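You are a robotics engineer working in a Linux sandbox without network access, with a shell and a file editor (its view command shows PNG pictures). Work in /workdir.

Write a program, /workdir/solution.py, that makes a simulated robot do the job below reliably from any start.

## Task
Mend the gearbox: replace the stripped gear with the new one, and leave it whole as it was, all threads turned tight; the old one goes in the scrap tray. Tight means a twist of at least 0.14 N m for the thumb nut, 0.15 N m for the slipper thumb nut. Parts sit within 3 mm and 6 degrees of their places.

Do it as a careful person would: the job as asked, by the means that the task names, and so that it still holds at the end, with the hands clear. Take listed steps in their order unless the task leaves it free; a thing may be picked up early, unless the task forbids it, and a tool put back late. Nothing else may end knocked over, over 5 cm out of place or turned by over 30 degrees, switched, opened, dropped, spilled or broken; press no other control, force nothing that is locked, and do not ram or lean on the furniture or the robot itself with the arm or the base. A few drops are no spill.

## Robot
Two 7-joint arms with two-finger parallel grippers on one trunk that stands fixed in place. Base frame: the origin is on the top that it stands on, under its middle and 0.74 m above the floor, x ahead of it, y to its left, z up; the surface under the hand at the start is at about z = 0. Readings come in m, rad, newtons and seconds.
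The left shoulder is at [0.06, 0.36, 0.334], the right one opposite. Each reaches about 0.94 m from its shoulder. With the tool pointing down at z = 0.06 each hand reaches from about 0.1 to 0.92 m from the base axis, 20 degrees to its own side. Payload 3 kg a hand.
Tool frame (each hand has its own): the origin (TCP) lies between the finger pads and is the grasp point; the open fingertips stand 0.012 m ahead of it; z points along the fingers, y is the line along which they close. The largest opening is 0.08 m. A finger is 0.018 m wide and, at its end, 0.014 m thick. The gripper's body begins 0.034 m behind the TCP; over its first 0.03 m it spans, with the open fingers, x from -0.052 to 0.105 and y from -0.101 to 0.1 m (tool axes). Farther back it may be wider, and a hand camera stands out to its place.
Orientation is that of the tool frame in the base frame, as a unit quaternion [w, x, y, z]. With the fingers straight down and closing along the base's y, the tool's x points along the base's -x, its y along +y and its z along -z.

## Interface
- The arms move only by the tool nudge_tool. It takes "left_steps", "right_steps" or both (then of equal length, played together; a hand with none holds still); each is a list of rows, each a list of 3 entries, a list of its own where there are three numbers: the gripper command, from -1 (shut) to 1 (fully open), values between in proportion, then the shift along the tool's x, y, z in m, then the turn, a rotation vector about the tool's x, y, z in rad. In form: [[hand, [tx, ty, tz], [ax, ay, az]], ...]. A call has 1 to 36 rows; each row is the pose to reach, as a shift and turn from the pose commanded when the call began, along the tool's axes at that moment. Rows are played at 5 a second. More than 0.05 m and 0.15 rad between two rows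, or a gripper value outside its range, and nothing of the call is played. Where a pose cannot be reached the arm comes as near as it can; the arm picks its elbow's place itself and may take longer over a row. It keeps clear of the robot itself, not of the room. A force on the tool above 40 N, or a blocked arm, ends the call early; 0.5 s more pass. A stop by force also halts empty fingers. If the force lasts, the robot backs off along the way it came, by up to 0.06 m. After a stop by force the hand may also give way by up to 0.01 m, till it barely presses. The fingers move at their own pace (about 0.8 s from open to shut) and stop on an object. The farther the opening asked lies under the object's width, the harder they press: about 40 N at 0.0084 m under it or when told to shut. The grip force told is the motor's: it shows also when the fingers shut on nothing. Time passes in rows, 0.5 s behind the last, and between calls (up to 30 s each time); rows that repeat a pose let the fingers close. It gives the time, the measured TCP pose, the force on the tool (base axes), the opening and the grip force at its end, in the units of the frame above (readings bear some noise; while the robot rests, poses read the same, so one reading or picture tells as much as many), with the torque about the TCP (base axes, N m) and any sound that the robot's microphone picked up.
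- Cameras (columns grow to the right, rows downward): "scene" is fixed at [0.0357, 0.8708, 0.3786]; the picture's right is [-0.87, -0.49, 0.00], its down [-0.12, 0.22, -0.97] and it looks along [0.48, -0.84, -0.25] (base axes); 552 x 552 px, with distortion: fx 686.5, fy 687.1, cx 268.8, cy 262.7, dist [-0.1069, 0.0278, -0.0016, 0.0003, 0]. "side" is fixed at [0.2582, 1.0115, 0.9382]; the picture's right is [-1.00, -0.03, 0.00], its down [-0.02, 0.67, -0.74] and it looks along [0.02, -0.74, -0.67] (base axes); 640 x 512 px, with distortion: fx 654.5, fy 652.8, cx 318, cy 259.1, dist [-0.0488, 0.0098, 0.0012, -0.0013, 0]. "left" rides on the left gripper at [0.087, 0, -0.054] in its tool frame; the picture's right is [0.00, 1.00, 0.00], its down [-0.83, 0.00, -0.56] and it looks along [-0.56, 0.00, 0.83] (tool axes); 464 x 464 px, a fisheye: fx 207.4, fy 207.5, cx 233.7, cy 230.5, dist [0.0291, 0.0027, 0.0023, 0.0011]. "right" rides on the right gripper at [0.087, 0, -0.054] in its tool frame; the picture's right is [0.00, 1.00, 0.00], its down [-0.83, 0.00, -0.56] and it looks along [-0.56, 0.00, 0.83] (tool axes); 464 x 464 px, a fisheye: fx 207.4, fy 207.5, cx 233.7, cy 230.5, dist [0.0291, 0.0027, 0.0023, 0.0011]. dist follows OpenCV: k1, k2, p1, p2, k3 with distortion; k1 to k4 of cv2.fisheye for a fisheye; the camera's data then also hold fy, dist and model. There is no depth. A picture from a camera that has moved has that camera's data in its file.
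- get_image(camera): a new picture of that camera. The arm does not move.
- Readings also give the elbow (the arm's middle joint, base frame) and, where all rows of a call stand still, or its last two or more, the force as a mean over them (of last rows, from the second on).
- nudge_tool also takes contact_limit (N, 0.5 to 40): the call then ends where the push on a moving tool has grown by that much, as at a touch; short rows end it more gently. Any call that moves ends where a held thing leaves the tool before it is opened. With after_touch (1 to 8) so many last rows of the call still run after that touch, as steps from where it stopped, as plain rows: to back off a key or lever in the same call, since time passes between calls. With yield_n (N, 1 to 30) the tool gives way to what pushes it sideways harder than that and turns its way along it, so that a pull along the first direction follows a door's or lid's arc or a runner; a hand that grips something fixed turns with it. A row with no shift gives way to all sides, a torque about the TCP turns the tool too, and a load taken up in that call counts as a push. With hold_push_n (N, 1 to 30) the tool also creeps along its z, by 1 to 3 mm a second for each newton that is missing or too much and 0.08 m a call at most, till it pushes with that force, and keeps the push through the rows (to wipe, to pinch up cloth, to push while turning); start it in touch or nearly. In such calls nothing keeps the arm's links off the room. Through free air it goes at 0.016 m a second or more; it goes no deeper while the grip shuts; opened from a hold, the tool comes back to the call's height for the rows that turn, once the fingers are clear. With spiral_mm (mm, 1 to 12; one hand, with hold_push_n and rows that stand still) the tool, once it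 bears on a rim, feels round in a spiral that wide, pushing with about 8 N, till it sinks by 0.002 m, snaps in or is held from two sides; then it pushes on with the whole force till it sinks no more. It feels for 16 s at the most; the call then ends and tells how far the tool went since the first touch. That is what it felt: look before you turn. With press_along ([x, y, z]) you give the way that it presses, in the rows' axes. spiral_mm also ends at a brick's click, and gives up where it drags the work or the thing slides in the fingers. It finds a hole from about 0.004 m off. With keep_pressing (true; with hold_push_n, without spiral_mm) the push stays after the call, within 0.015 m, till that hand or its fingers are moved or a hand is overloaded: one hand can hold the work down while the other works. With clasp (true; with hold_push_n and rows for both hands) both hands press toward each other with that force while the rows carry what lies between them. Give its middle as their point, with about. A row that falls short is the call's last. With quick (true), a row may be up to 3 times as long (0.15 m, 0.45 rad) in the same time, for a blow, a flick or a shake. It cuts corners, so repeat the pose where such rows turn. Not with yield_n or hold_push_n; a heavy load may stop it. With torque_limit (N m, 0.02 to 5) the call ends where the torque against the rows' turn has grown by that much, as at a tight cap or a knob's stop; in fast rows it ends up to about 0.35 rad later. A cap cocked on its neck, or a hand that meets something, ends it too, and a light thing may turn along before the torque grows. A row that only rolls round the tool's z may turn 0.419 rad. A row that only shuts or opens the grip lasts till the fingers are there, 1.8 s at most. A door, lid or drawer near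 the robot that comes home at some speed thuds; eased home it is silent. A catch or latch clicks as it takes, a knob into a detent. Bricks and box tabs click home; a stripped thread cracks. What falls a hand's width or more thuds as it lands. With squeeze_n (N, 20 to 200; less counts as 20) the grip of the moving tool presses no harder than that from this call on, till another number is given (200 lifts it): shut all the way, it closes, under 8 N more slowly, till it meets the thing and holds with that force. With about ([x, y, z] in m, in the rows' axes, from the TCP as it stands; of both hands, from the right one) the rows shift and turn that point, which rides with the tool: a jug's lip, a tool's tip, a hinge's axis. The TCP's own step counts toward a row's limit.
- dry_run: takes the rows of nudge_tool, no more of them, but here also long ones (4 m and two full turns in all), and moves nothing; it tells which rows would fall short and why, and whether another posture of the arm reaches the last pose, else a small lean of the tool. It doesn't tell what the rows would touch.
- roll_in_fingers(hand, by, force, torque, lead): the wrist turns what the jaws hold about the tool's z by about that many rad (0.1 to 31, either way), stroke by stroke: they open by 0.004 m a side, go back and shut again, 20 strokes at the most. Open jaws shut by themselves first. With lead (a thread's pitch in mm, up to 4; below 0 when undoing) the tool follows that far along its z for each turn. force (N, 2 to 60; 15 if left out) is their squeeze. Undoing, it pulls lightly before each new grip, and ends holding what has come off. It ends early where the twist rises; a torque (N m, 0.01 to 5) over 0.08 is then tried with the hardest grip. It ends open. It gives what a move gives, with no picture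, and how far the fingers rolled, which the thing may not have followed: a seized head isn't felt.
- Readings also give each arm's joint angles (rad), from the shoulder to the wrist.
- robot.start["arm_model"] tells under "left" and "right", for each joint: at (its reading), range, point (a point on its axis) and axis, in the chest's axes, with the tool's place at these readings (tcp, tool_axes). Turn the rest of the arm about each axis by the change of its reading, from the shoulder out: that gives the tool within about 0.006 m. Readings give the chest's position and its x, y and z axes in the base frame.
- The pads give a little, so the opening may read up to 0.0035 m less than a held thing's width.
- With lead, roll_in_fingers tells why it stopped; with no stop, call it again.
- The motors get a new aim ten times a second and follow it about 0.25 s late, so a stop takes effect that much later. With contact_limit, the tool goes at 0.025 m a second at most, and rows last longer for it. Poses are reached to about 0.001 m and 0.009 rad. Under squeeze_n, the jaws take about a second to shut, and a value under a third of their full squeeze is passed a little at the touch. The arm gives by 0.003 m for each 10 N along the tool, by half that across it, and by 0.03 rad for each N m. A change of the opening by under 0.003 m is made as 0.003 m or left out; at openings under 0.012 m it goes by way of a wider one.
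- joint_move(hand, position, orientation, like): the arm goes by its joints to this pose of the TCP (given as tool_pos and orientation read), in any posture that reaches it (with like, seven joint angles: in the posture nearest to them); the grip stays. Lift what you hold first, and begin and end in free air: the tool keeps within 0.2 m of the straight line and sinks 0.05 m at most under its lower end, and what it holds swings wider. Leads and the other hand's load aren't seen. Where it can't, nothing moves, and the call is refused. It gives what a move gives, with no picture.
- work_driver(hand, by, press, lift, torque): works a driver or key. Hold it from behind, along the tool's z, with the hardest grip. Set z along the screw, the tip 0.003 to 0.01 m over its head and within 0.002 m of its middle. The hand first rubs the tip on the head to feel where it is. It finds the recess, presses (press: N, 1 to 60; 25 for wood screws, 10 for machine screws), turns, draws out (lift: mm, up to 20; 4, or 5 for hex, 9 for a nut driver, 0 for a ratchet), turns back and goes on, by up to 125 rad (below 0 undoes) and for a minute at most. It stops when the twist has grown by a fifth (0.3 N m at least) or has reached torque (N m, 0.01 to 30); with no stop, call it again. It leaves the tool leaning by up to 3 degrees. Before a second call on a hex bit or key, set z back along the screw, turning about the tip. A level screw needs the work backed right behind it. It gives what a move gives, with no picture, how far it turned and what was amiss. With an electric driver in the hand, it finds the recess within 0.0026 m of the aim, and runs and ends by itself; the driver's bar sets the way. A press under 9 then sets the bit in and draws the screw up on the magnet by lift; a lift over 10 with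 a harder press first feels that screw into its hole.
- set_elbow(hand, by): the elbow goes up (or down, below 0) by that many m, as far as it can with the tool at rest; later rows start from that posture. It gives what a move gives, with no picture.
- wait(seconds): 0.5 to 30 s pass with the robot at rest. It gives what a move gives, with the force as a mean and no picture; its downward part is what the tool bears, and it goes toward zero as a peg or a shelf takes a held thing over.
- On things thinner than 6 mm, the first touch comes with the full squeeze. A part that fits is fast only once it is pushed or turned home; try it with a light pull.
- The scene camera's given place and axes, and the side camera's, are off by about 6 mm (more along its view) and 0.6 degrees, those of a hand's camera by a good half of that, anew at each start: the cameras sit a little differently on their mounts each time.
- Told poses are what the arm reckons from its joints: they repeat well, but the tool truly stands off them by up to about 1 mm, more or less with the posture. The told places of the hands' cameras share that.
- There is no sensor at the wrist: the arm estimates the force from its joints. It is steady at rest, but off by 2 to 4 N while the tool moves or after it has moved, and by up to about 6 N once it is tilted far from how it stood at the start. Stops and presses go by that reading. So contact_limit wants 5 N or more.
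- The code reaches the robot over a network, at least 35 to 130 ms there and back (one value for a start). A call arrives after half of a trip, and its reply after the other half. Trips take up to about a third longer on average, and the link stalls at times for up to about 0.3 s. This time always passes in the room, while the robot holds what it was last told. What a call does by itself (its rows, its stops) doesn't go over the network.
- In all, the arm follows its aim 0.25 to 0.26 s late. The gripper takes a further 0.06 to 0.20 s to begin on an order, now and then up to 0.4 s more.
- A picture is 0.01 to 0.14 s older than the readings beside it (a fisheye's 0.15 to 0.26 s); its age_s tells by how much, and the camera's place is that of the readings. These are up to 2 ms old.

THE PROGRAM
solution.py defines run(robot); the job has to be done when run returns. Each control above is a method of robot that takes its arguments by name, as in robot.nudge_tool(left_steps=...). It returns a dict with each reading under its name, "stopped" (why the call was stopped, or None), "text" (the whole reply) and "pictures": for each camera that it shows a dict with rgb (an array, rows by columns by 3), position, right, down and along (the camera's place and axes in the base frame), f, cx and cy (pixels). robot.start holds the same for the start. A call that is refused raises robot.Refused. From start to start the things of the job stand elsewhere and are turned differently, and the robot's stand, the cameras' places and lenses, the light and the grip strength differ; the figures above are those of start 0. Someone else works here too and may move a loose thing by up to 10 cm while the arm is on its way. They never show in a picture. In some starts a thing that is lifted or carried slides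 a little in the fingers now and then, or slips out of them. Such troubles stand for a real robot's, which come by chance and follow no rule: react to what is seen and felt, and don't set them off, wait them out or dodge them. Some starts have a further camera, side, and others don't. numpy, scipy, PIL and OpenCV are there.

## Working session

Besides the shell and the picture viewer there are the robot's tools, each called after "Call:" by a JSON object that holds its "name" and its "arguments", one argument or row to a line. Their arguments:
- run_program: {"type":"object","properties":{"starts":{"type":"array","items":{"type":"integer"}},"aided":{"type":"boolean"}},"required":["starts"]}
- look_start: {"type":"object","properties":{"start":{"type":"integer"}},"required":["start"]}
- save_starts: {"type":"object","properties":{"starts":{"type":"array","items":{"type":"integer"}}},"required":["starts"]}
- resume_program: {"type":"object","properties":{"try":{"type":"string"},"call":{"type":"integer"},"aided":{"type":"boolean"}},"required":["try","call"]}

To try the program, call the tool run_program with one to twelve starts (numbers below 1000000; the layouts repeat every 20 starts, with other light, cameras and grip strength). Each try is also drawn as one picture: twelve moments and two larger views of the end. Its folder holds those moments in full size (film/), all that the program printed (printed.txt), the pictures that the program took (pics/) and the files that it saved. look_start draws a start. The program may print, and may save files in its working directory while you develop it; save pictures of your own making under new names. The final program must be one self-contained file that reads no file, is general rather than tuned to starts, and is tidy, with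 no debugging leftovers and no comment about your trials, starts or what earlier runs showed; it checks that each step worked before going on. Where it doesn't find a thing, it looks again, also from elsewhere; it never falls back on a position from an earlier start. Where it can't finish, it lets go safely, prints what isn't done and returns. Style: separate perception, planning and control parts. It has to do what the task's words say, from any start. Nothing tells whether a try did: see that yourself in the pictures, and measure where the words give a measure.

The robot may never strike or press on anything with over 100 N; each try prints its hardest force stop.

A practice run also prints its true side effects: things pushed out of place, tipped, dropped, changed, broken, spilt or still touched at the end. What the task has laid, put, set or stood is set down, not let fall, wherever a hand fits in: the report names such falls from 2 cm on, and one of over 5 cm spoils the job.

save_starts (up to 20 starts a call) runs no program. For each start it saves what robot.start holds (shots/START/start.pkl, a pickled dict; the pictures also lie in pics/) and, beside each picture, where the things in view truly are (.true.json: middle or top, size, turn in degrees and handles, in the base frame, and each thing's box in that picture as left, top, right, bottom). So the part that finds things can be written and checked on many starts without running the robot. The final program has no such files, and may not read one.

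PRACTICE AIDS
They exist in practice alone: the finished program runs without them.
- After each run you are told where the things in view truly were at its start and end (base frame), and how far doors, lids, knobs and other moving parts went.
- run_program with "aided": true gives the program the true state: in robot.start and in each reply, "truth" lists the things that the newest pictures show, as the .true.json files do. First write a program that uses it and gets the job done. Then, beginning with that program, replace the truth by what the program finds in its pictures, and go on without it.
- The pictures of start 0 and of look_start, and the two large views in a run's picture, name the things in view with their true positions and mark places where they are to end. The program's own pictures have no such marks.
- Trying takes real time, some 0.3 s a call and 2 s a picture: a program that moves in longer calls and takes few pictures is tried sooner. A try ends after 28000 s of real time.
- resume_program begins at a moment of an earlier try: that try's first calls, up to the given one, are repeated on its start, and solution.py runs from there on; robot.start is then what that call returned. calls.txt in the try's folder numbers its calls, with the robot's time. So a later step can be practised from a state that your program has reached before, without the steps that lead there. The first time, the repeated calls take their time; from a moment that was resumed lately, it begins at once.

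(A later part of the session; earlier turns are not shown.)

```bash
cd /workdir && cat src/b_percept.py
```

```text
# ======================================================================================
# Perception
# ======================================================================================

# Paints as ranges of log(red / green), log(blue / green) and log(brightness / the table's).
PAINTS = {
    "red": ((0.42, 3.0), (-0.52, 0.25), (-3.0, 1.0)),
    "blue": ((-0.6, 0.2), (0.24, 3.0), (-3.0, 1.0)),
    "green": ((-2.0, -0.03), (-0.9, -0.14), (-3.0, -0.1)),
    "orange": ((0.08, 0.62), (-2.5, -0.55), (-2.0, 1.0)),
    "brown": ((0.235, 0.48), (-0.42, -0.15), (-2.4, 0.3)),
    "white": ((-0.06, 0.07), (-0.14, 0.06), (-0.25, 1.5)),
    "grey": ((-0.08, 0.07), (-0.13, 0.10), (-0.6, 1.5)),
    "shade": ((-0.08, 0.14), (-0.22, 0.10), (-2.6, 0.8)),
    "black": ((-0.10, 0.09), (-0.15, 0.12), (-3.0, 0.35)),
    "mat": ((-0.45, -0.1), (-0.25, 0.05), (-0.7, 0.8)),
    "hole": ((-1.0, 1.0), (-1.0, 1.0), (-4.0, -0.7)),
}
GLARE = {"orange": ((-0.14, 0.10), (-2.5, -0.30), (0.10, 1.0))}     # a paint where it saturates the camera
PAINT_BLUR = np.array([0.05, 0.08, 0.25])
BODY_ROW = 340          # the gripper's body shows below this row
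FIELD_RADIUS = 228      # of the fisheye's picture circle


def log_colour(rgb):
    """Two chroma values and the brightness of each pixel."""
    level = np.log(rgb + 6.0)
    brightness = np.log(rgb.mean(axis=-1) + 6.0)
    return np.stack([level[..., 0] - level[..., 1], level[..., 2] - level[..., 1], brightness], axis=-1)


class Camera:
    """The hand camera: its white balance, the table's colour, and how it really sits on its mount."""

    def __init__(self, picture):
        rgb = picture["rgb"].astype(np.float32)
        body = np.median(rgb[405:440, 150:310].reshape(-1, 3), axis=0)      # the gripper is grey
        self.gain = (body.mean() / body).astype(np.float32)
        colours = log_colour(cv2.GaussianBlur(rgb, (0, 0), 1.5) * self.gain)[60:270, 100:360].reshape(-1, 3)
        tinted = colours[colours[:, 0] - colours[:, 1] > 0.2]
        self.table = np.median(tinted if len(tinted) else colours, axis=0)[:2]
        self.mount = np.zeros(6)        # shift and turn, in the camera's axes


class View:
    """One fisheye picture with its geometry and its paints."""

    def __init__(self, picture, camera, tool, opening):
        self.camera, self.tool = camera, tool
        self.told_position = np.array(picture["position"], float)
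        self.told_axes = np.array([picture["right"], picture["down"], picture["along"]], float)
        self.focal = np.array([picture["f"], picture["fy"]])
        self.centre = np.array([picture["cx"], picture["cy"]])
        self.lens = np.array(picture["dist"], float)
        self.rgb = cv2.GaussianBlur(picture["rgb"].astype(np.float32), (0, 0), 0.8) * camera.gain
        self.colour = log_colour(self.rgb)
        rows, columns = np.indices(self.colour.shape[:2])
        self.in_field = np.hypot(columns - self.centre[0], rows - self.centre[1]) < FIELD_RADIUS
        self.blind = ~self.in_field | (rows > BODY_ROW) | self.silhouette(tool, finger_prisms(opening), grow=3)
        self.colour[..., 2] -= self._table_light()
        self.matches = {}

    def _table_light(self):
        """The brightness that the table has, or would have, at each pixel."""
        wood = (np.linalg.norm(self.colour[..., :2] - self.camera.table, axis=-1) < 0.1) & self.in_field
        level = cv2.GaussianBlur(self.colour[..., 2], (0, 0), 1.0)
        wood = ndimage.binary_erosion(wood, iterations=2)
        usual = np.median(level[wood] if wood.sum() > 500 else level[self.in_field])
        light = cv2.morphologyEx(np.where(wood, level, 0), cv2.MORPH_CLOSE, np.ones((45, 45), np.uint8))
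        known = (light > 0).astype(np.float32)
        return (cv2.GaussianBlur(light, (0, 0), 8) + 0.02 * usual) / (cv2.GaussianBlur(known, (0, 0), 8) + 0.02)

    @property
    def position(self):
        return self.told_position + self.camera.mount[:3] @ self.told_axes

    @property
    def axes(self):
        return Rotation.from_rotvec(self.camera.mount[3:]).as_matrix() @ self.told_axes

    def project(self, points):
        local = (points - self.position) @ self.axes.T
        across = np.maximum(np.linalg.norm(local[..., :2], axis=-1), 1e-9)
        angle = np.minimum(np.arctan2(across, local[..., 2]), 1.6)
        return self.centre + self.focal * local[..., :2] * (self._bend(angle) / across)[..., None]

    def rays(self, pixels):
        flat = (pixels - self.centre) / self.focal
        bent = np.maximum(np.linalg.norm(flat, axis=-1), 1e-9)
        angle = bent
        for _ in range(5):
            angle = angle * bent / self._bend(angle)
        local = np.concatenate([flat * (np.sin(angle) / bent)[..., None], np.cos(angle)[..., None]], axis=-1)
        return local @ self.axes

    def _bend(self, angle):
        return angle * (1 + sum(k * angle ** (2 * i + 2) for i, k in enumerate(self.lens)))

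    def match(self, paint):
        """How well each pixel shows this paint, from 0 to 1."""
        if paint not in self.matches:
            u, v = self.camera.table
            table = ((u - 0.045, u + 0.06), (v - 0.11, v + 0.07), (-0.3, 0.5))
            plain = self._within(table if paint == "table" else PAINTS[paint])
            self.matches[paint] = np.maximum(plain, self._within(GLARE[paint])) if paint in GLARE else plain
        return self.matches[paint]

    def _within(self, ranges):
        outside = (self.colour - np.clip(self.colour, *np.transpose(ranges))) / PAINT_BLUR
        return np.exp(-2 * (outside ** 2).sum(axis=-1)).astype(np.float32)

    def widened(self, paint):
        return cv2.dilate(self.match(paint), cv2.getStructuringElement(cv2.MORPH_CROSS, (3, 3)))

    def sample(self, image, points):
        """The image's values where these points (rows by columns by 3) show."""
        pixels = self.project(points).astype(np.float32)
        return cv2.remap(image.astype(np.float32), pixels[..., 0], pixels[..., 1], cv2.INTER_LINEAR)

    def patch(self, pose, prisms, margin):
        """Rows and columns of the pixels round a thing."""
        corners = [pose.at(x, y, z).position for p in prisms for z in (p.low, p.high)
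                   for x in (p.core[0] - p.radius - margin, p.core[2] + p.radius + margin)
                   for y in np.linspace(p.core[1] - p.radius - margin, p.core[3] + p.radius + margin, 4)]
        hull = cv2.convexHull(self.project(np.array(corners)).round().astype(np.int32))
        inside = cv2.fillConvexPoly(np.zeros(self.in_field.shape, np.uint8), hull, 1)
        return np.nonzero(inside.astype(bool) & self.in_field)

    def silhouette(self, pose, prisms, grow=0):
        rows, columns = self.patch(pose, prisms, 0.001)
        mask = np.zeros(self.in_field.shape, bool)
        outline = draw(prisms, pose, self.position, self.rays(np.stack([columns, rows], axis=-1)), 1e-4)[1]
        mask[rows, columns] = outline < 0
        return ndimage.binary_dilation(mask, iterations=grow) if grow else mask

    def explained(self, things, terrain):
        """How well the table, its lasting clutter and these things, each a pose and prisms, account for each pixel."""
        rays = self.rays(np.moveaxis(np.indices(self.in_field.shape)[::-1], 0, -1))
        ground = self.position + rays * self.position[2] / np.maximum(-rays[..., 2:], 0.05)
        clutter = terrain.clutter[terrain.cells(ground)] * np.maximum(self.match("shade"), self.match("grey"))
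        return np.max([self.match("table"), clutter, *(
            self.match(paint) * self.silhouette(pose, [p for p in prisms if paint in paints_of([p])], grow=2)
            for pose, prisms in things for paint in paints_of(p for p in prisms if p.high > p.low) - {"any"})], axis=0)


def draw(prisms, pose, origins, rays, softness):
    """Cast rays at a thing. Gives each surface's share of each ray and the ray's distance to the outline.

    A surface is named by its paint and by whether it is a wall.
    """
    origin, rays = pose.local(origins), rays @ pose.rotation
    eye = origin[..., 2].mean()
    climb = np.where(np.abs(rays[:, 2]) < 1e-6, 1e-6, rays[:, 2])
    level = np.maximum((rays[:, :2] ** 2).sum(axis=-1), 1e-12)
    shares, outline = {}, np.full(len(rays), np.inf)

    def off_core(prism, distance):
        point = origin[..., :2] + distance[:, None] * rays[:, :2]
        return point - np.clip(point, prism.core[:2], prism.core[2:])

    def paint_over(surface, gap):
        cover = np.clip(0.5 - gap / softness, 0, 1)
        for other in shares:
            shares[other] = shares[other] * (1 - cover)
        shares[surface] = shares.get(surface, 0) + cover

    for _, layer in groupby(sorted(prisms, key=lambda p: -abs((p.low + p.high) / 2 - eye)), lambda p: (p.low, p.high)):
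        faces = []
        for prism in layer:
            ends = np.sort([(prism.low - origin[..., 2]) / climb, (prism.high - origin[..., 2]) / climb], axis=0)
            ends = np.clip(ends, 0, 2)
            faces.append((prism.face, np.linalg.norm(off_core(prism, ends[0]), axis=-1) - prism.radius))
            if prism.high > prism.low:
                distance = ends[0]
                for _ in range(3 if any(prism.core) else 1):
                    slope = (off_core(prism, distance) * rays[:, :2]).sum(axis=-1)
                    distance = np.clip(distance - slope / level, *ends)
                gap = np.linalg.norm(off_core(prism, distance), axis=-1) - prism.radius
                paint_over((prism.wall or prism.face, True), gap)
                outline = np.minimum(outline, gap)
        for paint, gap in faces:
            paint_over((paint, False), gap)
    return shares, outline


@dataclass
class Sighting:
    pose: Pose
    likeness: float     # how well the thing's own pixels show its paints
    apart: float        # how much of the rim round it shows another paint than its own
    on_table: float     # how much of that rim shows the table or other known things
    seen: float         # the share of it that is not hidden
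    news: float         # the share of it that known things do not account for

    @property
    def score(self):
        return self.likeness * self.apart


def settle(fits, pose_of, steps):
    """The pose_of(values) that suits the paints in all fits best, searched from zero with these first steps."""
    simplex = np.vstack([np.zeros(len(steps)), np.eye(len(steps))])
    options = {"initial_simplex": simplex, "xatol": 0.05, "fatol": 1.0, "maxfev": 50 * len(steps)}
    best = optimize.minimize(lambda x: -sum(fit.gain(pose_of(x * steps)) for fit in fits), simplex[0],
                             method="Nelder-Mead", options=options)
    return pose_of(best.x * steps)


def scour(fits, pose_of, bounds):
    """The same, searched all over the range within these bounds."""
    best = optimize.differential_evolution(
        lambda x: -sum(fit.gain(pose_of(x)) for fit in fits), list(zip(-bounds, bounds)),
        x0=0 * bounds, popsize=12, maxiter=20, tol=0.02, polish=False, seed=0)
    return pose_of(best.x)


def polish(misses, pose_of, steps, rounds=8):
    """The pose_of(values), less than a step from zero, with the least misses, and the sum of their squares."""
    best = optimize.least_squares(lambda x: np.concatenate([miss(pose_of(x * steps)) for miss in misses]), 0 * steps,
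                                  bounds=(-0.7, 0.7), xtol=0.01, max_nfev=rounds)
    return pose_of(best.x * steps), best.cost


class Fit:
    """Fits a thing's drawn outline and paints to a picture.

    Among other known things, the blurred edge of a paint counts with it, and a wrong paint weighs less.
    """

    def __init__(self, view, kind, pose, hidden, known=None, samples=5000, margin=0.009):
        rows, columns = view.patch(pose, kind.prisms, margin)
        chosen = np.random.default_rng(0).permutation(len(rows))[:samples]
        self.view, self.kind = view, kind
        self.pixels = rows[chosen], columns[chosen]
        self.rays = view.rays(np.stack(self.pixels[::-1], axis=-1))
        self.visible = (1.0 - hidden[self.pixels]) * max(len(rows) / samples, 1.0)
        self.softness = 2.5 * np.linalg.norm(pose.position - view.position) / view.focal[0]
        match = view.match if known is None else view.widened
        self.match = {paint: match(paint)[self.pixels] for paint in paints_of(kind.prisms) - {"any"}}
        self.own = np.max([self.match[paint] for paint in set(self.match) - {"hole", "shade"}], axis=0)
        table = view.match("table")[self.pixels]
        self.known = table if known is None else known[self.pixels]
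        self.match["any"] = np.maximum(self.known - table, 0.5)
        ground = np.maximum(self.known, 0.5 - 0.3 * self.own)
        self.worth = {paint: self.visible * np.maximum(match - ground, -1.0 if known is None else -0.3)
                      for paint, match in self.match.items()}

    def drawn(self, pose):
        return draw(self.kind.prisms, pose, self.view.position, self.rays, self.softness)

    def gain(self, pose):
        """How much better the thing at this pose explains the pixels than its absence does."""
        return sum(share @ self.worth[paint] for (paint, _), share in self.drawn(pose)[0].items())

    def misses(self, poses, hollow=False):
        """A function for how far a pose near these fails to give the picture, with each surface's colour left free.

        If the thing is hollow, its hole has to be a darker shade of its face.
        """
        covered = np.any([self.view.silhouette(pose, self.kind.prisms, grow=3) for pose in poses], axis=0)
        nearest = ndimage.distance_transform_edt(covered, return_distances=False, return_indices=True)
        behind = self.view.rgb[tuple(nearest[:, self.pixels[0], self.pixels[1]])]
        weight = (self.visible * covered[self.pixels])[:, None]

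        def misses(pose):
            shares = self.drawn(pose)[0]
            wanted = weight * (self.view.rgb[self.pixels] - (1 - sum(shares.values()))[:, None] * behind)
            if hollow:
                shares[self.kind.prisms[0].face, False] += 0.3 * shares.pop((self.kind.prisms[-1].face, False))
            shares = weight * np.stack(list(shares.values()), axis=-1)
            colours = np.linalg.solve(shares.T @ shares + 1e-3 * np.eye(shares.shape[1]), shares.T @ wanted)
            return (wanted - shares @ colours).ravel()
        return misses

    def judge(self, pose):
        shares, outline = self.drawn(pose)
        telling = [(paint, share * self.visible) for (paint, _), share in shares.items()
                   if paint not in ("any", "shade")]
        area = sum(share.sum() for _, share in telling)
        likeness = sum(share @ self.match[paint] for paint, share in telling) / (area + 1e-6)
        rim = self.visible * (outline > self.softness) * (outline < self.softness + 0.004)
        rim = rim / (rim.sum() + 1e-6)
        ends = self.view.project(np.array([pose.at(y=y).position for y in (-self.kind.reach, self.kind.reach)]))
< truncated lines 284-285 >
...inside = (self.visible > 0) & (outline < 0)
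        seen = in_field * inside.sum() / max((outline < 0).sum(), 1)
        news = inside @ (1 - self.known) / max(inside.sum(), 1)
        return Sighting(pose, likeness, 1 - rim @ np.minimum(self.own, 1 - self.known), rim @ self.known, seen, news)


def sight(view, kind, guess, hidden):
    """Look for a thing that rests on a level face within a few millimetres of the guess."""
    def shifted(start):
        return lambda x: Pose(start.position + [x[0], x[1], 0], spin(x[2:].sum()) @ start.rotation)

    steps = np.array([0.003, 0.003, 0.05] if kind.period else [0.003, 0.003])
    pose = guess
    for _ in range(2):
        fit, start = Fit(view, kind, pose, hidden), pose
        pose = settle([fit], shifted(start), steps)
        if np.linalg.norm(pose.position - start.position) < 0.003:
            break
    sighting = fit.judge(pose)
    if sighting.score > 0.6:
        sighting.pose = polish([fit.misses([pose])], shifted(pose), steps)[0]
    return sighting


def ground_grid(x_range, y_range, cell):
    """The middles of a grid's cells on the table, indexed by x and then by y."""
    x, y = np.meshgrid(np.arange(*x_range, cell), np.arange(*y_range, cell), indexing="ij")
    return np.stack([x, y, np.zeros_like(x)], axis=-1)


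def likely_places(views, usable, kind, levels=(0.0,), attitude=np.eye(3), area=WORK_AREA, count=4, least=0.22):
    """The poses, with the foot at one of these levels, at which a thing's plan matches the pictures best.

    For each view, usable holds the weight of each pixel's paint and the mask of those that show the scene.
    """
    cell = 0.002
    half = int(kind.reach / cell) + 5
    plan = ground_grid(*[(-half * cell, (half + 0.5) * cell)] * 2, cell) + UP
    turns = [spin(yaw) @ attitude for yaw in (np.arange(0, kind.period, np.radians(12)) if kind.period else [0.0])]
    names = {p.face for p in kind.prisms} - {"any"}
    downward, templates = np.tile(-UP, (plan.size // 3, 1)), []
    for turn in turns:
        shares, outline = draw(kind.prisms, Pose(np.zeros(3), turn), plan.reshape(-1, 3), downward, cell)
        rim = (outline > 0.002) & (outline < 0.008)
        templates.append({"own": -0.8 * rim / rim.sum(),
                          **{name: shares[name, False] / (outline < 0).sum() for name in names}})
    scores = []
    for z in levels:
        grid = ground_grid(*area, cell) + (z + 0.7 * kind.height) * UP
        sight_lines = sum(view.sample(mask, grid) for view, (_, mask) in zip(views, usable))
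        sight_lines = np.maximum(sight_lines, min(len(views), 2))
        paint = {name: sum(view.sample(view.match(name) * weight * mask, grid)
                           for view, (weight, mask) in zip(views, usable)) / sight_lines for name in names}
        paint["own"] = np.max([paint[name] for name in names - {"hole"}], axis=0)
        scores += [sum(cv2.filter2D(paint[name], -1, weights.reshape(plan.shape[:2]).astype(np.float32))
                       for name, weights in template.items()) for template in templates]
    best = np.max(scores, axis=0)
    peaks = np.argwhere((best == ndimage.maximum_filter(best, 9)) & (best > least))
    places = []
    for peak in sorted(map(tuple, peaks), key=lambda p: -best[p])[:count]:
        level, turn = divmod(np.argmax([score[peak] for score in scores]), len(turns))
        middle = np.array([*grid[peak][:2], levels[level] + kind.height / 2])
        places.append(Pose(middle, turns[turn]).at(z=-kind.height / 2))
    return places


def search(view, kind, hidden, z=0.0):
    """All likely sightings of a thing in a picture, the best first."""
    found = [sight(view, kind, guess, hidden) for guess in likely_places([view], [(1.0, ~hidden)], kind, [z])]
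    return sorted(found, key=lambda s: -s.score)


def shows_hub(views, kind, top):
    """Say whether a thing with the middle of its upper face at this point shows the dark wall of a hub round it."""
    radii = np.arange(0.003, kind.width / 2 - 0.0015, 0.0005)[:, None, None]
    dips = []
    for view in views:
        angles = np.arctan2(*(view.position - top)[1::-1]) + np.linspace(-0.9, 0.9, 13)
        fan = top + radii * np.stack([np.cos(angles), np.sin(angles), 0 * angles], axis=-1)
        light = view.sample(view.colour[..., 2], fan).mean(axis=1)
        dips.append((np.minimum(np.maximum.accumulate(light), np.maximum.accumulate(light[::-1])[::-1]) - light).max())
    return np.median(dips) > 0.025


def fit_freely(views, known, kind, guess, cover):
    """Fit a thing in any attitude near the guess to several pictures. cover(view, z) masks what hides that height."""
    middle = kind.waist
    hidden = [view.blind | cover(view, guess.at(z=middle).position[2] + 0.006) for view in views]

    def fits(pose, samples, margin=0.009):
        return [Fit(view, kind, pose, *masks, samples, margin) for view, *masks in zip(views, hidden, known)]

    def moves(pose, shift, turn):
        def moved(x):
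            return Pose(pose.position + x[:3], pose.rotation).turned(pose.rotation[:, :len(x) - 3] @ x[3:], middle)
        return moved, np.array([shift] * 3 + ([turn / 4, turn, turn / 4] if kind.period else [turn, turn]))

    if kind.period:
        pose = settle(fits(guess, 800), *moves(guess, 0.004, 0.3))
    else:
        pose = scour(fits(guess, 900, 0.018), *moves(guess, 0.018, 1.75))
    pose = settle(fits(pose, 1500), *moves(pose, 0.002, 0.15))
    judged = [fit.judge(pose) for fit in fits(pose, 3000)]
    marks = np.array([(s.likeness, s.apart, s.on_table, s.seen, s.news) for s in judged])
    sighting = Sighting(pose, *marks[:, 3] ** 2 @ marks / max(marks[:, 3] @ marks[:, 3], 1.5))
    if sighting.score > 0.6:
        upright = Pose(pose.at(z=middle).position, spin(pose.yaw)).at(z=-middle)
        on_side = [upright.turned(np.pi / 2 * spin(k * np.pi / 8)[0], middle) for k in range(8)
                   if kind.width < 2 * kind.height]
        misses = [fit.misses([pose, upright, upright.overturned(middle), *on_side], hollow=True)
                  for fit in fits(pose, 4000)]
        rivals = [pose, upright, *sorted(on_side, key=lambda p: sum(miss(p) @ miss(p) for miss in misses))[:1]]
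        rivals += [] if kind.two_sided else [rival.overturned(middle) for rival in rivals]
        polished = [polish(misses, *moves(rival, 0.009, 0.5), rounds=15) for rival in rivals]
        sighting.pose = min(polished, key=lambda p: p[1])[0]
    upturned = sighting.pose.lean > np.pi / 2
    if kind.hub and np.sin(sighting.pose.lean) < 0.4:
        if shows_hub(views, kind, sighting.pose.at(z=0.0 if upturned else kind.height).position) == upturned:
            sighting.pose = sighting.pose.overturned(kind.height / 2)
    elif kind.two_sided and upturned:
        sighting.pose = sighting.pose.overturned(middle)
    return sighting


def locate(views, kind, things, terrain, area, guesses=()):
    """The pose of a thing that may lie in any way, or None. The first of the known things is the gearbox."""
    known = [view.explained(things, terrain) for view in views]
    gearbox, shape = things[0]

    def cover(view, z):
        above = [replace(p, low=max(p.low, min(z, p.high - 1e-4))) for p in shape if p.high > min(z, 0.09)]
        return view.silhouette(gearbox, above)

    usable = [(1 - explained, ~view.blind) for view, explained in zip(views, known)]
    levels = (0.0, 0.009, 0.02, 0.034, 0.048, 0.062, 0.08)
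    for attitude in (np.eye(3), np.diag([-1.0, 1.0, -1.0]))[:1 if kind.two_sided else 2]:
        guesses = [*guesses, *likely_places(views, usable, kind, levels, attitude, area, 3, 0.06)]
    for guess in guesses:
        seen = fit_freely(views, known, kind, guess, cover)
        gap = free_space(seen.pose.position + kind.rims @ seen.pose.rotation.T, things).min()
        if seen.score > 0.62 and seen.apart > 0.85 and seen.seen > 0.6 and seen.news > 0.18 and gap < 0.007:
            sunk = -free_space(seen.pose.position + kind.rims @ seen.pose.rotation.T, [(gearbox, shape[:1])]).min()
            return Pose(seen.pose.position + np.clip(sunk, 0.0, 0.008) * UP, seen.pose.rotation)
    return None


def nut_poses(gearbox):
    """The three nuts of the whole gearbox, each with its kind."""
    return [(SLIPPER_NUT, gearbox.at(y=SHAFT_Y, z=0.090)), (THUMB_NUT, gearbox.at(y=STUD_Y, z=0.048)),
            (THUMB_NUT, gearbox.at(y=-STUD_Y, z=0.048))]


def find_gearbox(views):
    """The gearbox's rough pose from its red nut and two blue ones, or None."""
    guesses = []
    for view in views:
        blue = likely_places([view], [(1.0, ~view.blind)], THUMB_NUT, [0.048], count=8)
        guesses += [Pose.flat(*(a + b)[:2] / 2, 0, np.arctan2(*(b - a)[:2] * [-1, 1]))
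                    for a, b in product([nut.position for nut in blue], repeat=2)
                    if abs(np.linalg.norm(a - b) - 2 * STUD_Y) < 0.015]

    def support(gearbox):
        """The least, over the nuts, of how well their paint shows where they would be."""
        spots = ground_grid(*[(-0.006, 0.007)] * 2, 0.003) + 0.012 * UP
        return min(np.mean([view.sample(view.match(kind.prisms[0].face), pose.position + spots).mean()
                            for view in views]) for kind, pose in nut_poses(gearbox))

    best = max(guesses, key=support, default=None)
    return best if best is not None and support(best) > 0.3 else None


def calibrate(camera, views, gearbox):
    """Find the gearbox's exact pose and the camera's seat on its mount from views all round the nuts."""
    def placed(values):
        camera.mount = values[3:]
        return Pose.flat(*(gearbox.position[:2] + values[:2]), 0, gearbox.yaw + values[2])

    def misses(values):
        nuts = nut_poses(placed(values))
        pixels = [view.project(nuts[index][1].at(z=0.007).position) - pixel for view, index, pixel in marks]
        return np.concatenate([np.ravel(pixels) / 0.3, values[3:6] / 0.003, values[6:] / 0.005])

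    values = np.r_[np.zeros(3), camera.mount]
    for _ in range(2):
        marks = []
        for view in views:
            for index, (kind, pose) in enumerate(nut_poses(placed(values))):
                seen = sight(view, kind, pose, view.blind)
                if seen.likeness > 0.75 and seen.apart > 0.95 and seen.seen > 0.95:
                    marks.append((view, index, view.project(seen.pose.at(z=0.007).position)))
        if len(marks) < 8 or len({index for _, index, _ in marks}) < 3:
            return None
        values = optimize.least_squares(misses, values, loss="soft_l1", x_scale=0.001).x
    return placed(values)


class Terrain:
    """How high things stand on the table: a fixed layer for the big things and a mask of loose, low ones."""
    CELL = 0.004
    LOW = 0.024
    LEVELS = np.array([0.0, 0.008, 0.025, 0.036, 0.05, 0.064, 0.08, 0.105, 0.13, 0.16, 0.2])

    def __init__(self, views, gearbox):
        self.grid = ground_grid(*WORK_AREA, self.CELL)
        votes = weights = 0
        for view in views:
            steepness = view.position[2] / np.linalg.norm(self.grid - view.position, axis=-1)
            weight = view.sample(~(view.blind | view.silhouette(gearbox, ENVELOPE, grow=2)), self.grid) * steepness ** 8
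            votes, weights = votes + weight * view.sample(view.match("table"), self.grid), weights + weight
        self.holder = self.plan(gearbox, ENVELOPE)
        self.loose = (votes <= 0.5 * weights) & (self.holder == 0)
        bulky = ndimage.binary_opening(self.loose & (self.plan(gearbox, ENVELOPE, 0.012) == 0), np.ones((7, 7)))
        hull = self._hull(views, gearbox) * ndimage.binary_dilation(bulky, iterations=2) * self.loose
        self.fixed = np.maximum(self.holder, np.where(hull > 0.04, hull, 0))
        self.clutter = ndimage.binary_dilation(ndimage.binary_opening(bulky, np.ones((12, 12))))

    def _hull(self, views, gearbox):
        """The greatest height over each cell through which no picture shows the table or something flat."""
        through = [((np.max([view.match(p) for p in ("table", "mat", "red")], axis=0) > 0.5)
                    | view.silhouette(gearbox, ENVELOPE[:1])) & ~view.blind for view in views]
        through = [ndimage.binary_opening(mask, iterations=2) for mask in through]
        hull = np.zeros(self.grid.shape[:2])
        for level, above in zip(self.LEVELS[2:], [*self.LEVELS[3:], 0.3]):
            clear = [view.sample(mask, self.grid + level * UP) > 0.5 for view, mask in zip(views, through)]
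            hull[~np.any(clear, axis=0)] = above - 0.001
        return hull

    def plan(self, pose, prisms, margin=0.0):
        """The heights of a thing over the cells."""
        points = pose.local(self.grid)
        return np.max([(p.level_distance(points) < margin) * p.high for p in prisms], axis=0)

    def cells(self, points):
        index = np.round((points[..., :2] - self.grid[0, 0, :2]) / self.CELL).astype(int)
        return tuple(np.clip(index[..., k], 0, self.grid.shape[k] - 1) for k in range(2))

    def mark(self, kind, pose, there):
        """Note that a known low thing stands here, or has gone."""
        around = self.plan(pose, kind.prisms, 0.009) > 0
        self.fixed[around] = self.holder[around]
        self.loose[self.plan(pose, kind.prisms, 0.001 if there else 0.007) > 0] = there

    def update(self, view, hidden):
        """Take in what a new picture shows of the loose things under the camera."""
        upward = (view.position - self.grid) / view.position[2]
        usable = (np.linalg.norm(upward[..., :2], axis=-1) < 0.9) & (view.sample(hidden, self.grid) < 0.1)
        usable &= view.sample(view.in_field, self.grid) > 0.9
        table = view.sample(view.match("table"), self.grid) > 0.4
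        heights = np.maximum(self.fixed, self.loose * self.LOW)
        behind = np.any([heights[self.cells(self.grid + z * upward)] > z for z in np.arange(0, 0.11, 0.006)], axis=0)
        self.loose = (self.loose | (usable & ~behind)) & ~(usable & table)

    def clearance(self, without=None, kept=None):
        """A function that gives the level distance from points to what stands higher than they do."""
        loose = self.loose if without is None else self.loose & (without == 0)
        return self._distance_to(np.maximum(self.fixed, (loose if kept is None else loose | kept) * self.LOW))

    def surroundings(self):
        """The same for the big things other than the gearbox and the robot, which keeps clear of itself."""
        return self._distance_to(self.fixed * (self.holder == 0) * (self.grid[..., 0] > ROBOT_FRONT))

    def _distance_to(self, heights):
        fields = np.array([ndimage.distance_transform_edt(low) - ndimage.distance_transform_edt(~low)
                           for low in (heights <= level for level in self.LEVELS)]) * self.CELL - self.CELL / 2

        def distance(points):
            level = np.clip(np.searchsorted(self.LEVELS, points[..., 2] - 0.003) - 1, 0, None)
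            return fields[(level, *self.cells(points))]
        return distance
```

```bash
cd /workdir && cat src/e_job.py
```

```text
# ======================================================================================
# The job
# ======================================================================================

TRIES = 5
LOOK_HEIGHT = 0.10
RUN_UP = 0.07       # the way along its fingers by which the hand comes to a part that has got away
TIGHT = 0.25        # N m; the task asks for 0.14 and 0.15
FIRM = 35           # N; with this squeeze the fingers slip on a tight nut long before its thread gives
THREAD_TURNS = 6    # of each nut, from its first thread to its seat
BODY_CLEAR = SHAFT_TOP - 0.034      # from this height of the TCP on, the hand's body passes over the shaft
LEFT_PARKING = Aim(np.array([0.48, 0.50, 0.58]), 0.0)
LEFT_POSTURE = [0.87, -0.55, -0.82, 1.74, -0.40, 1.78, 0.04]        # turns its shoulder away from the right hand
MEETING = Aim(np.array([0.44, 0.0, 0.38]), -np.pi / 2, np.pi / 2)    # of the right hand when it passes a part over
MEETING_POSTURE = [0.4, -0.09, 0.0, 2.51, 1.9, 1.3, 0.0]
APART = {"right": Aim(np.array([0.44, -0.26, 0.36]), 0.0), "left": Aim(np.array([0.43, 0.28, 0.35]), 0.0)}
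APART_POSTURE = [0.1, -0.4, 0.0, 2.45, 0.0, 1.1, 0.1]


class Job:
    def __init__(self, robot):
        self.arm, self.left = Arm(robot, "right"), Arm(robot, "left")
        self.stack = gearbox_parts()
        self.old = Part("stripped gear", OLD_GEAR, IDLER_Y, 0.0222, 0.041)
        self.new = Part("new gear", NEW_GEAR, IDLER_Y, 0.0222, 0.041, home=False)
        self.tray = Part("scrap tray", TRAY, 0.0, 0.0, 0.0, home=False)
        self.camera = self.gearbox = self.terrain = self.cover_spot = None

    def steps(self):
        yield "find the gearbox, the new gear and the scrap tray", self.survey
        for part in self.stack:
            yield f"take off the {part.name}", partial(self.transfer, part, self.set_aside)
        yield "put the stripped gear in the scrap tray", partial(self.transfer, self.old, self.scrap)
        for part in [self.new, *reversed(self.stack)]:
            yield f"fit the {part.name}", partial(self.transfer, part, self.fit)
        yield "check the result", self.inspect

    # ---- looking

    def look(self):
        """Take a picture, bring the map up to date, and give the view with the pixels that hide the table."""
        picture = self.arm.picture()
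        self.camera = self.camera or Camera(picture)
        view = View(picture, self.camera, self.arm.pose, self.arm.opening)
        if self.terrain:
            hidden = view.blind | view.silhouette(self.gearbox, ENVELOPE, grow=2)
            if self.arm.held:
                hidden |= view.silhouette(held_pose(self.arm.held, self.arm.aim), self.arm.held.prisms, grow=14)
            self.terrain.update(view, hidden)
        return view

    def look_from(self, aim):
        self.arm.travel(aim, settle=2)
        return self.look()

    def views_round(self, spot):
        """Views of a spot from as many sides as the hand can get to."""
        for aims in circle_aims(self.terrain, spot, self.arm.aim.yaw):
            aim = next(filter(self.arm.route, aims), None)
            if aim is not None:
                yield self.look_from(aim)

    def park_left(self):
        self.left.rise(0.36)
        self.left.travel(LEFT_PARKING)
        self.left.swing_to(LEFT_PARKING.pose, LEFT_POSTURE)

    def survey(self):
        self.arm.rise(0.36)
        self.park_left()
        views = []
        for nudge in (0.0, 0.03, -0.03):
            self.arm.rise(0.3)
            views += [self.look_from(replace(aim, position=aim.position + [0, nudge, abs(nudge)]))
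                      for aim in survey_aims()]
            rough = find_gearbox(views)
            if rough is not None:
                close = calibration_aims(rough)
                self.arm.travel(close[0].at_height(0.3))
                views += [self.look_from(aim) for aim in close]
                self.gearbox = calibrate(self.camera, views, rough)
            if self.gearbox is not None:
                break
        else:
            raise Failure("the gearbox was not found")
        self.terrain = self.arm.terrain = self.left.terrain = Terrain(views, self.gearbox)
        for part in (self.new, self.tray):
            if not any(self.spot(part, view) for view in views):
                self.look_for(part)
        self.cover_spot = held_pose(COVER, self.resting_aim(self.arm, COVER, self.gearbox.yaw + np.pi / 2))

    def spot(self, part, view):
        """Look in this view for a part on the table, first where it was; note its place and say if it is there."""
        hidden = view.blind | view.silhouette(self.gearbox, ENVELOPE, grow=1)
        twins = [p.place for p in self.stack if p.kind is part.kind and p is not part and p.place is not None]

        def plain(seen, likeness, apart):
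            return (seen.likeness > likeness and seen.apart > apart and seen.on_table > 0.4 and seen.seen > 0.7
                    and all(np.linalg.norm(seen.pose.position - twin.position) > 0.012 for twin in twins))

        found = [] if part.place is None else [sight(view, part.kind, part.place, hidden)]
        found = ([s for s in found if plain(s, 0.55, 0.65)]
                 or [s for s in search(view, part.kind, hidden) if plain(s, 0.65, 0.87)])
        if found:
            self.moved(part, found[0].pose)
        return bool(found)

    def moved(self, part, place):
        """Note that a part now rests here, or with None that it has left the table."""
        if part.place is not None:
            self.terrain.mark(part.kind, part.place, False)
        if place is not None:
            self.terrain.mark(part.kind, place, True)
        part.place = place

    def look_for(self, part):
        """Look for a thing that stands on the table, from high up and then from close by."""
        self.arm.rise(0.3)
        high = map(self.look_from, filter(self.arm.route, survey_aims()))
        if not any(self.spot(part, view) for view in chain(high, *map(self.views_round, search_spots(HUB)))):
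            raise Failure(f"the {part.name} was not found")

    def things(self, but):
        """The gearbox as it stands and what rests on the table but this part, each as a pose and prisms."""
        others = [part for part in (*self.stack, self.old, self.new) if part is not but]
        return [(self.gearbox, gearbox_prisms(others)), (self.tray.place, TRAY_SHELL),
                *((part.place, part.kind.prisms) for part in others if part.place is not None)]

    def obstacles(self, part, pose):
        """The same as the hand has to mind them: the tray counts as solid unless the part at this pose lies in it."""
        return self.things(part) + ([] if self.in_tray(pose) else [(self.tray.place, TRAY.prisms)])

    def look_round(self, part, spot):
        """The pose of a part that lies in any way near this spot, or None."""
        self.arm.grip = grip_command(0.08)
        views, seat = list(self.views_round(spot)), self.seat_of(part)
        return None if len(views) < 2 else locate(
            views, part.kind, self.things(part), self.terrain, [(c - 0.17, c + 0.17) for c in spot[:2]],
            [seat] if np.linalg.norm(seat.position[:2] - spot[:2]) < 0.03 else [])

    def find(self, part, spots):
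        """The pose of a part that has got away, seen from right round it if the hand can get there, or None."""
        for spot in spots:
            pose = self.look_round(part, spot)
            if pose is not None:
                far = np.linalg.norm(pose.position[:2] - spot[:2]) > 0.05
                return far and self.look_round(part, pose.position) or pose
        return None

    def seat_of(self, part):
        return self.gearbox.at(y=part.station, z=part.seat)

    def shows_home(self, part, view):
        """Say whether this view shows the part in its place; a nut that sits too high shows off to the side."""
        seat = self.seat_of(part)
        if part.pitch:
            seen = sight(view, part.kind, seat, view.blind)
            return seen.likeness > 0.4 and np.linalg.norm(seen.pose.position - seat.position) < 0.0022
        return Fit(view, part.kind, seat, view.blind).judge(seat).likeness > 0.3

    def in_tray(self, pose):
        inside = (0.03, 0.04, 0.021)
        return pose is not None and (np.abs(self.tray.place.local(pose.at(z=0.008).position)) < inside).all()

    def shows_scrapped(self, view):
        """Say whether this view shows the old gear in the tray."""
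        if not self.spot(self.tray, view):
            return False
        found = [sight(view, OLD_GEAR, self.old.place, view.blind), *search(view, OLD_GEAR, view.blind, TRAY_FLOOR)]
        return any(s.likeness > 0.5 and self.in_tray(s.pose) for s in found)

    # ---- moving parts

    def kept_free(self):
        """The cells that are left free for the hand round the new gear and the tray, and for the cover."""
        wanted = [(self.new.place, NEW_GEAR, 0.018), (self.tray.place, TRAY, 0.004), (self.cover_spot, COVER, 0.0)]
        return sum(self.terrain.plan(pose, kind.prisms, margin)
                   for pose, kind, margin in wanted if pose is not None) > 0

    def resting_aim(self, arm, kind, yaw_now):
        """The best aim within this arm's reach for setting a thing down on the table."""
        return arm.first_in_reach(resting_places(self.terrain, kind, self.gearbox, self.kept_free(), yaw_now, arm.side))

    def transfer(self, part, deliver):
        """Take a part from wherever it is and deliver it; after a mishap, find it again and start over."""
        for mishaps in range(TRIES + 1):
            try:
                self.take_off(part) if part.home else self.pick_up(part)
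                return deliver(part)
            except (Slipped, Blocked) as mishap:
                if mishaps == TRIES:
                    raise
                print(f"Starting over with the {part.name}: {mishap}.")
            self.recover(part, mishaps)
            if part is self.old and self.in_tray(part.place):
                return None

    def close_on(self, kind, aim):
        """Come down over a part, the last of the way by feel."""
        self.arm.move(aim.raised(kind.height + 0.006))
        self.arm.move(aim, step=0.005, contact_limit=10)

    def take_off(self, part):
        kind = part.kind
        aim = grip_aim(kind, self.seat_of(part), self.gearbox.yaw + part.swing[0] if part.pitch else None)
        if part.pitch:
            aim = aim.raised(max(0.0, BODY_CLEAR - aim.position[2]))
        self.arm.grip = grip_command(open_width(kind))
        self.arm.travel(aim)
        self.close_on(kind, aim)
        if part.pitch:
            self.unscrew(part)
        self.arm.take(kind)
        self.arm.move(self.arm.aim.at_height(part.entry + kind.grip_height + 0.008), step=0.004, contact_limit=15)
        part.home = False
        self.arm.rise()

    def pick_up(self, part):
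        kind, aim = part.kind, None
        for _ in range(TRIES):
            expected = part.place
            aim = self.arm.first_in_reach(grasps(self.terrain, kind, expected, self.arm.aim.yaw))
            self.arm.grip = grip_command(open_width(kind))
            self.arm.travel(aim)
            self.arm.move(aim.at_height(LOOK_HEIGHT), settle=2)
            if not self.spot(part, self.look()):
                raise Slipped(f"the {part.name} is not where it was")
            if np.linalg.norm(part.place.position - expected.position) < 0.006:
                break
        else:
            raise Failure(f"the {part.name} does not keep still")
        self.close_on(kind, grip_aim(kind, part.place, None if kind.period else aim.yaw))
        self.arm.take(kind)
        self.moved(part, None)
        self.arm.rise()

    def set_down(self, part, arm, aim):
        kind = arm.held
        arm.move(aim.raised(0.03))
        arm.glide(aim, step=0.005, contact_limit=8)
        if arm.height > aim.position[2] + 0.012:
            raise Blocked(f"something is under the {part.name}")
        arm.open(open_width(kind), ease=0.001)
        self.moved(part, held_pose(kind, aim))
        arm.rise()

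    def set_aside(self, part):
        kind = self.arm.held
        if part.kind is COVER:
            self.cover_spot = None
        for _ in range(TRIES):
            aim = self.resting_aim(self.arm, kind, self.arm.aim.yaw)
            self.look_from(aim)
            taken = self.terrain.loose & (self.terrain.plan(held_pose(kind, aim), kind.prisms, 0.004) > 0)
            if not taken.any() and hand_room(self.terrain.clearance(), aim, open_width(kind)) > 0:
                return self.set_down(part, self.arm, aim)
        raise Failure(f"there is no room for the {part.name}")

    def scrap(self, part):
        for _ in range(TRIES):
            expected = self.tray.place
            aim = self.arm.first_in_reach(tray_aims(self.terrain, part.kind, expected, self.arm.aim.yaw))
            if not self.spot(self.tray, self.look_from(aim)):
                self.look_for(self.tray)
            elif np.linalg.norm(self.tray.place.position - expected.position) < 0.008:
                break
        else:
            raise Failure("the scrap tray does not keep still")
        shift = self.tray.place.position - expected.position
        self.set_down(part, self.arm, replace(aim, position=aim.position + shift))
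        if not self.shows_scrapped(self.look()):
            raise Slipped(f"the {part.name} is not in the scrap tray")

    def fit(self, part):
        kind = part.kind
        home = grip_aim(kind, self.seat_of(part), self.gearbox.yaw + part.swing[1] if part.pitch else None)
        entry = home.at_height(part.entry + kind.grip_height)
        deep_enough = entry.position[2] + 0.002 if part.pitch else home.position[2] + 0.004
        self.arm.travel(home)
        self.arm.move(entry.raised(0.008), step=0.02)
        self.arm.shut(max(FIRM, kind.squeeze))
        for width in (3, 4, 6):
            self.arm.feel_in(6 if part.pitch else 9, width)
            if self.arm.height < deep_enough:
                break
        else:
            raise Blocked(f"the {part.name} does not go home")
        if part.pitch:
            self.screw_down(part, home)
        self.arm.open(open_width(kind))
        part.home = True
        self.arm.rise(settle=2)
        if not self.shows_home(part, self.look()):
            raise Slipped(f"the {part.name} is not in its place")

    # ---- threads

    def unscrew(self, part):
        """Undo the nut between the fingers, stroke by stroke, until it follows a light pull."""
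        swing = part.swing[1] - part.swing[0]
        self.arm.take(part.kind, HARDEST)
        self.arm.roll(-swing, part.pitch, loaded=True)
        for stroke in range(1, int(14 * TURN / swing)):
            if stroke * swing > (THREAD_TURNS - 0.7) * TURN and self.arm.comes_away():
                return
            self.arm.stroke(-swing, part.pitch, part.kind.width + 0.010, HARDEST)
        raise Failure(f"the {part.name} does not come off")

    def start_thread(self, part, home, swing):
        """Turn the nut under a light push and pull at it. One that slides down to its seat instead is upside down."""
        self.arm.roll(swing, hold_push_n=4)
        slid_down = self.arm.height < home.position[2] + 0.002
        if self.arm.comes_away(0.006 if slid_down else 0.0045):
            if slid_down:
                upturned = held_pose(part.kind, self.arm.aim).overturned(part.kind.waist)
                self.turn_over(part, upturned.seen_from(self.arm.command))
            raise Blocked(f"the {part.name} does not take the thread")

    def screw_down(self, part, home):
        """Start the nut on its thread, run it down, and turn on until it stops three strokes in a row."""
        swing, loose = part.swing[1] - part.swing[0], part.kind.width + 0.010
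        lowest = max(home.position[2], BODY_CLEAR) + 0.001
        self.start_thread(part, home, swing)
        turned, stops = swing, 0
        while turned + swing < (THREAD_TURNS - 0.5) * TURN:
            self.arm.stroke(swing, part.pitch * (self.arm.height > lowest), loose, FIRM)
            turned += swing
        while stops < 3:
            if turned > (THREAD_TURNS + 6) * TURN:
                raise Failure(f"the {part.name} does not come tight")
            self.arm.wind_back(home.yaw - self.arm.aim.yaw, loose)
            self.arm.move(home.at_height(lowest))
            self.arm.take(part.kind, FIRM if turned < (THREAD_TURNS + 3) * TURN else HARDEST)
            stops = 0 if self.arm.roll(swing, loaded=True, torque_limit=TIGHT) else stops + 1
            turned += swing

    # ---- mishaps

    def recover(self, part, earlier_mishaps):
        """Free the hand, find the part, and see to it that it is on its post or stands upright on the table.

        A part that is not seen is next felt for at its place in the gearbox.
        """
        tried = []
        for _ in range(2 * TRIES):
            try:
                if self.arm.held:
                    self.set_aside(part)
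                self.arm.let_go()
                spots = search_spots((part.place or self.arm.pose).position)
                self.moved(part, None)
                pose = self.find(part, spots if earlier_mishaps or tried else spots[:1])
                if pose is None and earlier_mishaps > 2:
                    raise Failure(f"the {part.name} has got away and is not to be found")
                part.home = pose is None or self.on_post(part, pose)
                if part.home:
                    return None
                if part is self.old and self.in_tray(pose):
                    return self.moved(part, pose)
                if self.stands_free(part, pose) and (tried or earlier_mishaps < 2):
                    return self.moved(part, Pose.flat(*pose.position[:2], 0.0, pose.yaw))
                self.rescue(part, pose, tried)
            except (Slipped, Blocked):
                continue
        raise Failure(f"the {part.name} could not be set upright")

    def on_post(self, part, pose):
        off = self.seat_of(part).local(pose.position)
        highest = 0.012 if part.pitch else 0.004
        return np.linalg.norm(off[:2]) < 0.004 and pose.lean < 0.17 and -0.004 < off[2] < highest

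    def stands_free(self, part, pose):
        """Say whether a part stands upright on the table, clear of the other things and with room for the hand."""
        kind, place = part.kind, Pose.flat(*pose.position[:2], 0.0, pose.yaw)
        clearance = partial(free_space, things=self.obstacles(part, pose))
        outline = (pose.position + kind.rims @ pose.rotation.T) * [1, 1, 0] + 0.007 * UP
        aim = grasps(self.terrain, kind, place, self.arm.aim.yaw)[0]
        return (pose.lean < 0.17 and abs(pose.position[2]) < 0.0035 and clearance(outline).min() > 0.006
                and hand_room(clearance, aim, open_width(kind)) > 0.001)

    def rescue(self, part, pose, tried):
        """Take a part that lies anyhow, in a way that lets it be put down nearer to upright."""
        upturned = pose.lean > np.pi - 0.17 and abs(pose.position[2] - part.kind.height) < 0.0035
        if upturned:
            pose = Pose(np.array([*pose.position[:2], part.kind.height]), pointing_down(pose.yaw))
        ways = rescue_grips(part.kind, pose, self.obstacles(part, pose), self.terrain.surroundings(), tried)
        aim, kind = next((way for way in ways if self.arm.can_reach(way[0], RUN_UP)), (None, None))
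        if aim is None:
            raise Failure(f"the {part.name} lies out of reach")
        tried.append(aim)
        ready = aim.drawn_back(RUN_UP)
        self.arm.grip = grip_command(open_width(kind))
        self.arm.travel(ready)
        self.arm.move(ready, step=0.005, contact_limit=8)
        self.arm.glide(aim, step=0.0025, contact_limit=8)
        self.arm.shut(kind.squeeze)
        in_hand = pose.seen_from(self.arm.pose)
        self.arm.held = replace(kind, width=self.arm.opening) if self.arm.opening > 0.008 else None
        if not self.arm.glide(ready, step=0.005, contact_limit=15) or not self.arm.held:
            self.arm.held = None
            raise Slipped(f"the {part.name} did not come along")
        if upturned:
            self.turn_over(part, in_hand)

    def turn_over(self, part, in_hand):
        """Pass an upturned part to the left hand, which can put it down the right way up."""
        right, left = self.arm, self.left
        right.travel(Aim(np.array([*HUB, 0.3]), 0.0))
        right.travel(APART["right"])
        right.swing_to(MEETING.pose, MEETING_POSTURE)
        taking, kind = taking_grip(part.kind, in_hand.carried_by(right.pose), right.pose)
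        left.open(open_width(kind))
        left.swing_to(taking.at(z=-0.1), MEETING_POSTURE)
        left.advance(0.1, contact_limit=10)
        left.shut(kind.squeeze)
        if abs(left.opening - kind.width) < 0.004:
            left.held = kind
        releasing = right if left.held else left
        releasing.open(max(releasing.opening, kind.width) + 2 * kind.play)
        left.advance(-0.1)
        for arm in (right, left):
            arm.swing_to(APART[arm.side].pose, APART_POSTURE)
        try:
            if left.held:
                aim = self.resting_aim(left, kind, 0.0)
                left.travel(aim)
                self.set_down(part, left, aim)
        finally:
            left.let_go()
            left.travel(Aim(np.array([*HUB, left.height]), left.aim.yaw))
            self.park_left()

    # ---- the end

    def inspect(self):
        """Look once more at the nuts, which hold all else, and into the tray."""
        views = [self.look_from(aim) for aim in calibration_aims(self.gearbox)[2:]]
        for part in self.stack:
            if part.pitch and not any(self.shows_home(part, view) for view in views):
                raise Failure(f"the {part.name} is not in its place")
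        aims = tray_aims(self.terrain, OLD_GEAR, self.tray.place, self.arm.aim.yaw)
        if not any(self.shows_scrapped(self.look_from(aim)) for aim in aims if self.arm.route(aim)):
            raise Failure("the stripped gear is not seen in the scrap tray")

    def stand_clear(self):
        with suppress(Failure):
            self.arm.let_go()
            self.arm.rise(0.22)


def run(robot):
    job = Job(robot)
    steps = list(job.steps())
    for index, (_, step) in enumerate(steps):
        try:
            step()
        except (Failure, robot.Refused) as trouble:
            print(f"Stopped: {trouble}.")
            print("Not done: " + "; ".join(name for name, _ in steps[index:]) + ".")
            break
    else:
        print("The gearbox is mended and the stripped gear is in the scrap tray.")
    job.stand_clear()
```

```bash
cd /workdir && cat dev/r6.py; cat dev/sheet.py; cat dev/seq.py; ls runs | tail -20; ls runs/*260* 2>/dev/null | head
```

```text
import sys
sys.path.insert(0,'/workdir/dev')
from r1 import *
from multiprocessing import Pool
def one(run):
    fs,cam,g=setup(run); out=[]; place=None
    for i in (16,17,len(fs)-1):
        p=load(fs[i]); v=View(p,cam,tool_of(p),0.04); hidden=v.blind|v.silhouette(g,ENVELOPE,grow=1)
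        S=[s for s in search(v,TRAY,hidden) if s.seen>0.7][:1]
        for s in S:
            m=v.silhouette(s.pose,TRAY.prisms)&(v.match('red')<0.5)
            out.append('%d L%.2f A%.2f'%(i,s.likeness,s.apart)+(' '+str(np.percentile(v.colour[m],[20,50,80],axis=0).round(2).T.tolist()) if i==16 and s.likeness<0.85 else ''))
        if i>16:
            S=[s for s in search(v,OLD_GEAR,v.blind,TRAY_FLOOR) if S and np.linalg.norm(s.pose.position-S[0].pose.position)<0.03][:1]
            out+=['gear L%.2f'%s.likeness for s in S]
    return run,out
if __name__=='__main__':
    with Pool(2) as P:
        for run,out in P.imap(one,sys.argv[1:]): print(run,' | '.join(out),flush=True)
import glob,cv2,numpy as np,sys
run,lo,hi=sys.argv[1],int(sys.argv[2]),int(sys.argv[3])
fs=[f for f in sorted(glob.glob(f'runs/{run}/pics/*_right.png')) if '000_' not in f]
ims=[]
for i,f in list(enumerate(fs))[lo:hi]:
    im=cv2.resize(cv2.imread(f),(400,400))
    cv2.putText(im,f'{i} {f.split("/")[-1][:3]}',(5,20),0,0.6,(0,255,255),2); ims.append(im)
while len(ims)%4: ims.append(np.zeros_like(ims[0]))
cv2.imwrite('/tmp/sheets/s.png',np.vstack([np.hstack(ims[i:i+4]) for i in range(0,len(ims),4)])); print(len(fs))
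import sys
for s in sys.argv[1:]:
    out=[];n=0;k=0
    for t in open(f'runs/{s}/calls.txt'):
        if 'get_image' in t or 'joint_move' in t:
            if n: out.append(f'm{n}'); n=0
            if 'get_image' in t: out.append(f'P{k}'); k+=1
            else: out.append('J')
        elif 'dry_run' not in t: n+=1
    print(s,' '.join(out[18:]))
036_start227
036_start229
037_start229
038_start229
039_start209
039_start219
039_start229
039_start249
040_start260
040_start261
040_start262
040_start263
040_start264
040_start265
040_start266
040_start267
040_start268
040_start269
040_start270
040_start271
calls.txt
film
film.png
pics
printed.txt
solution.py
```

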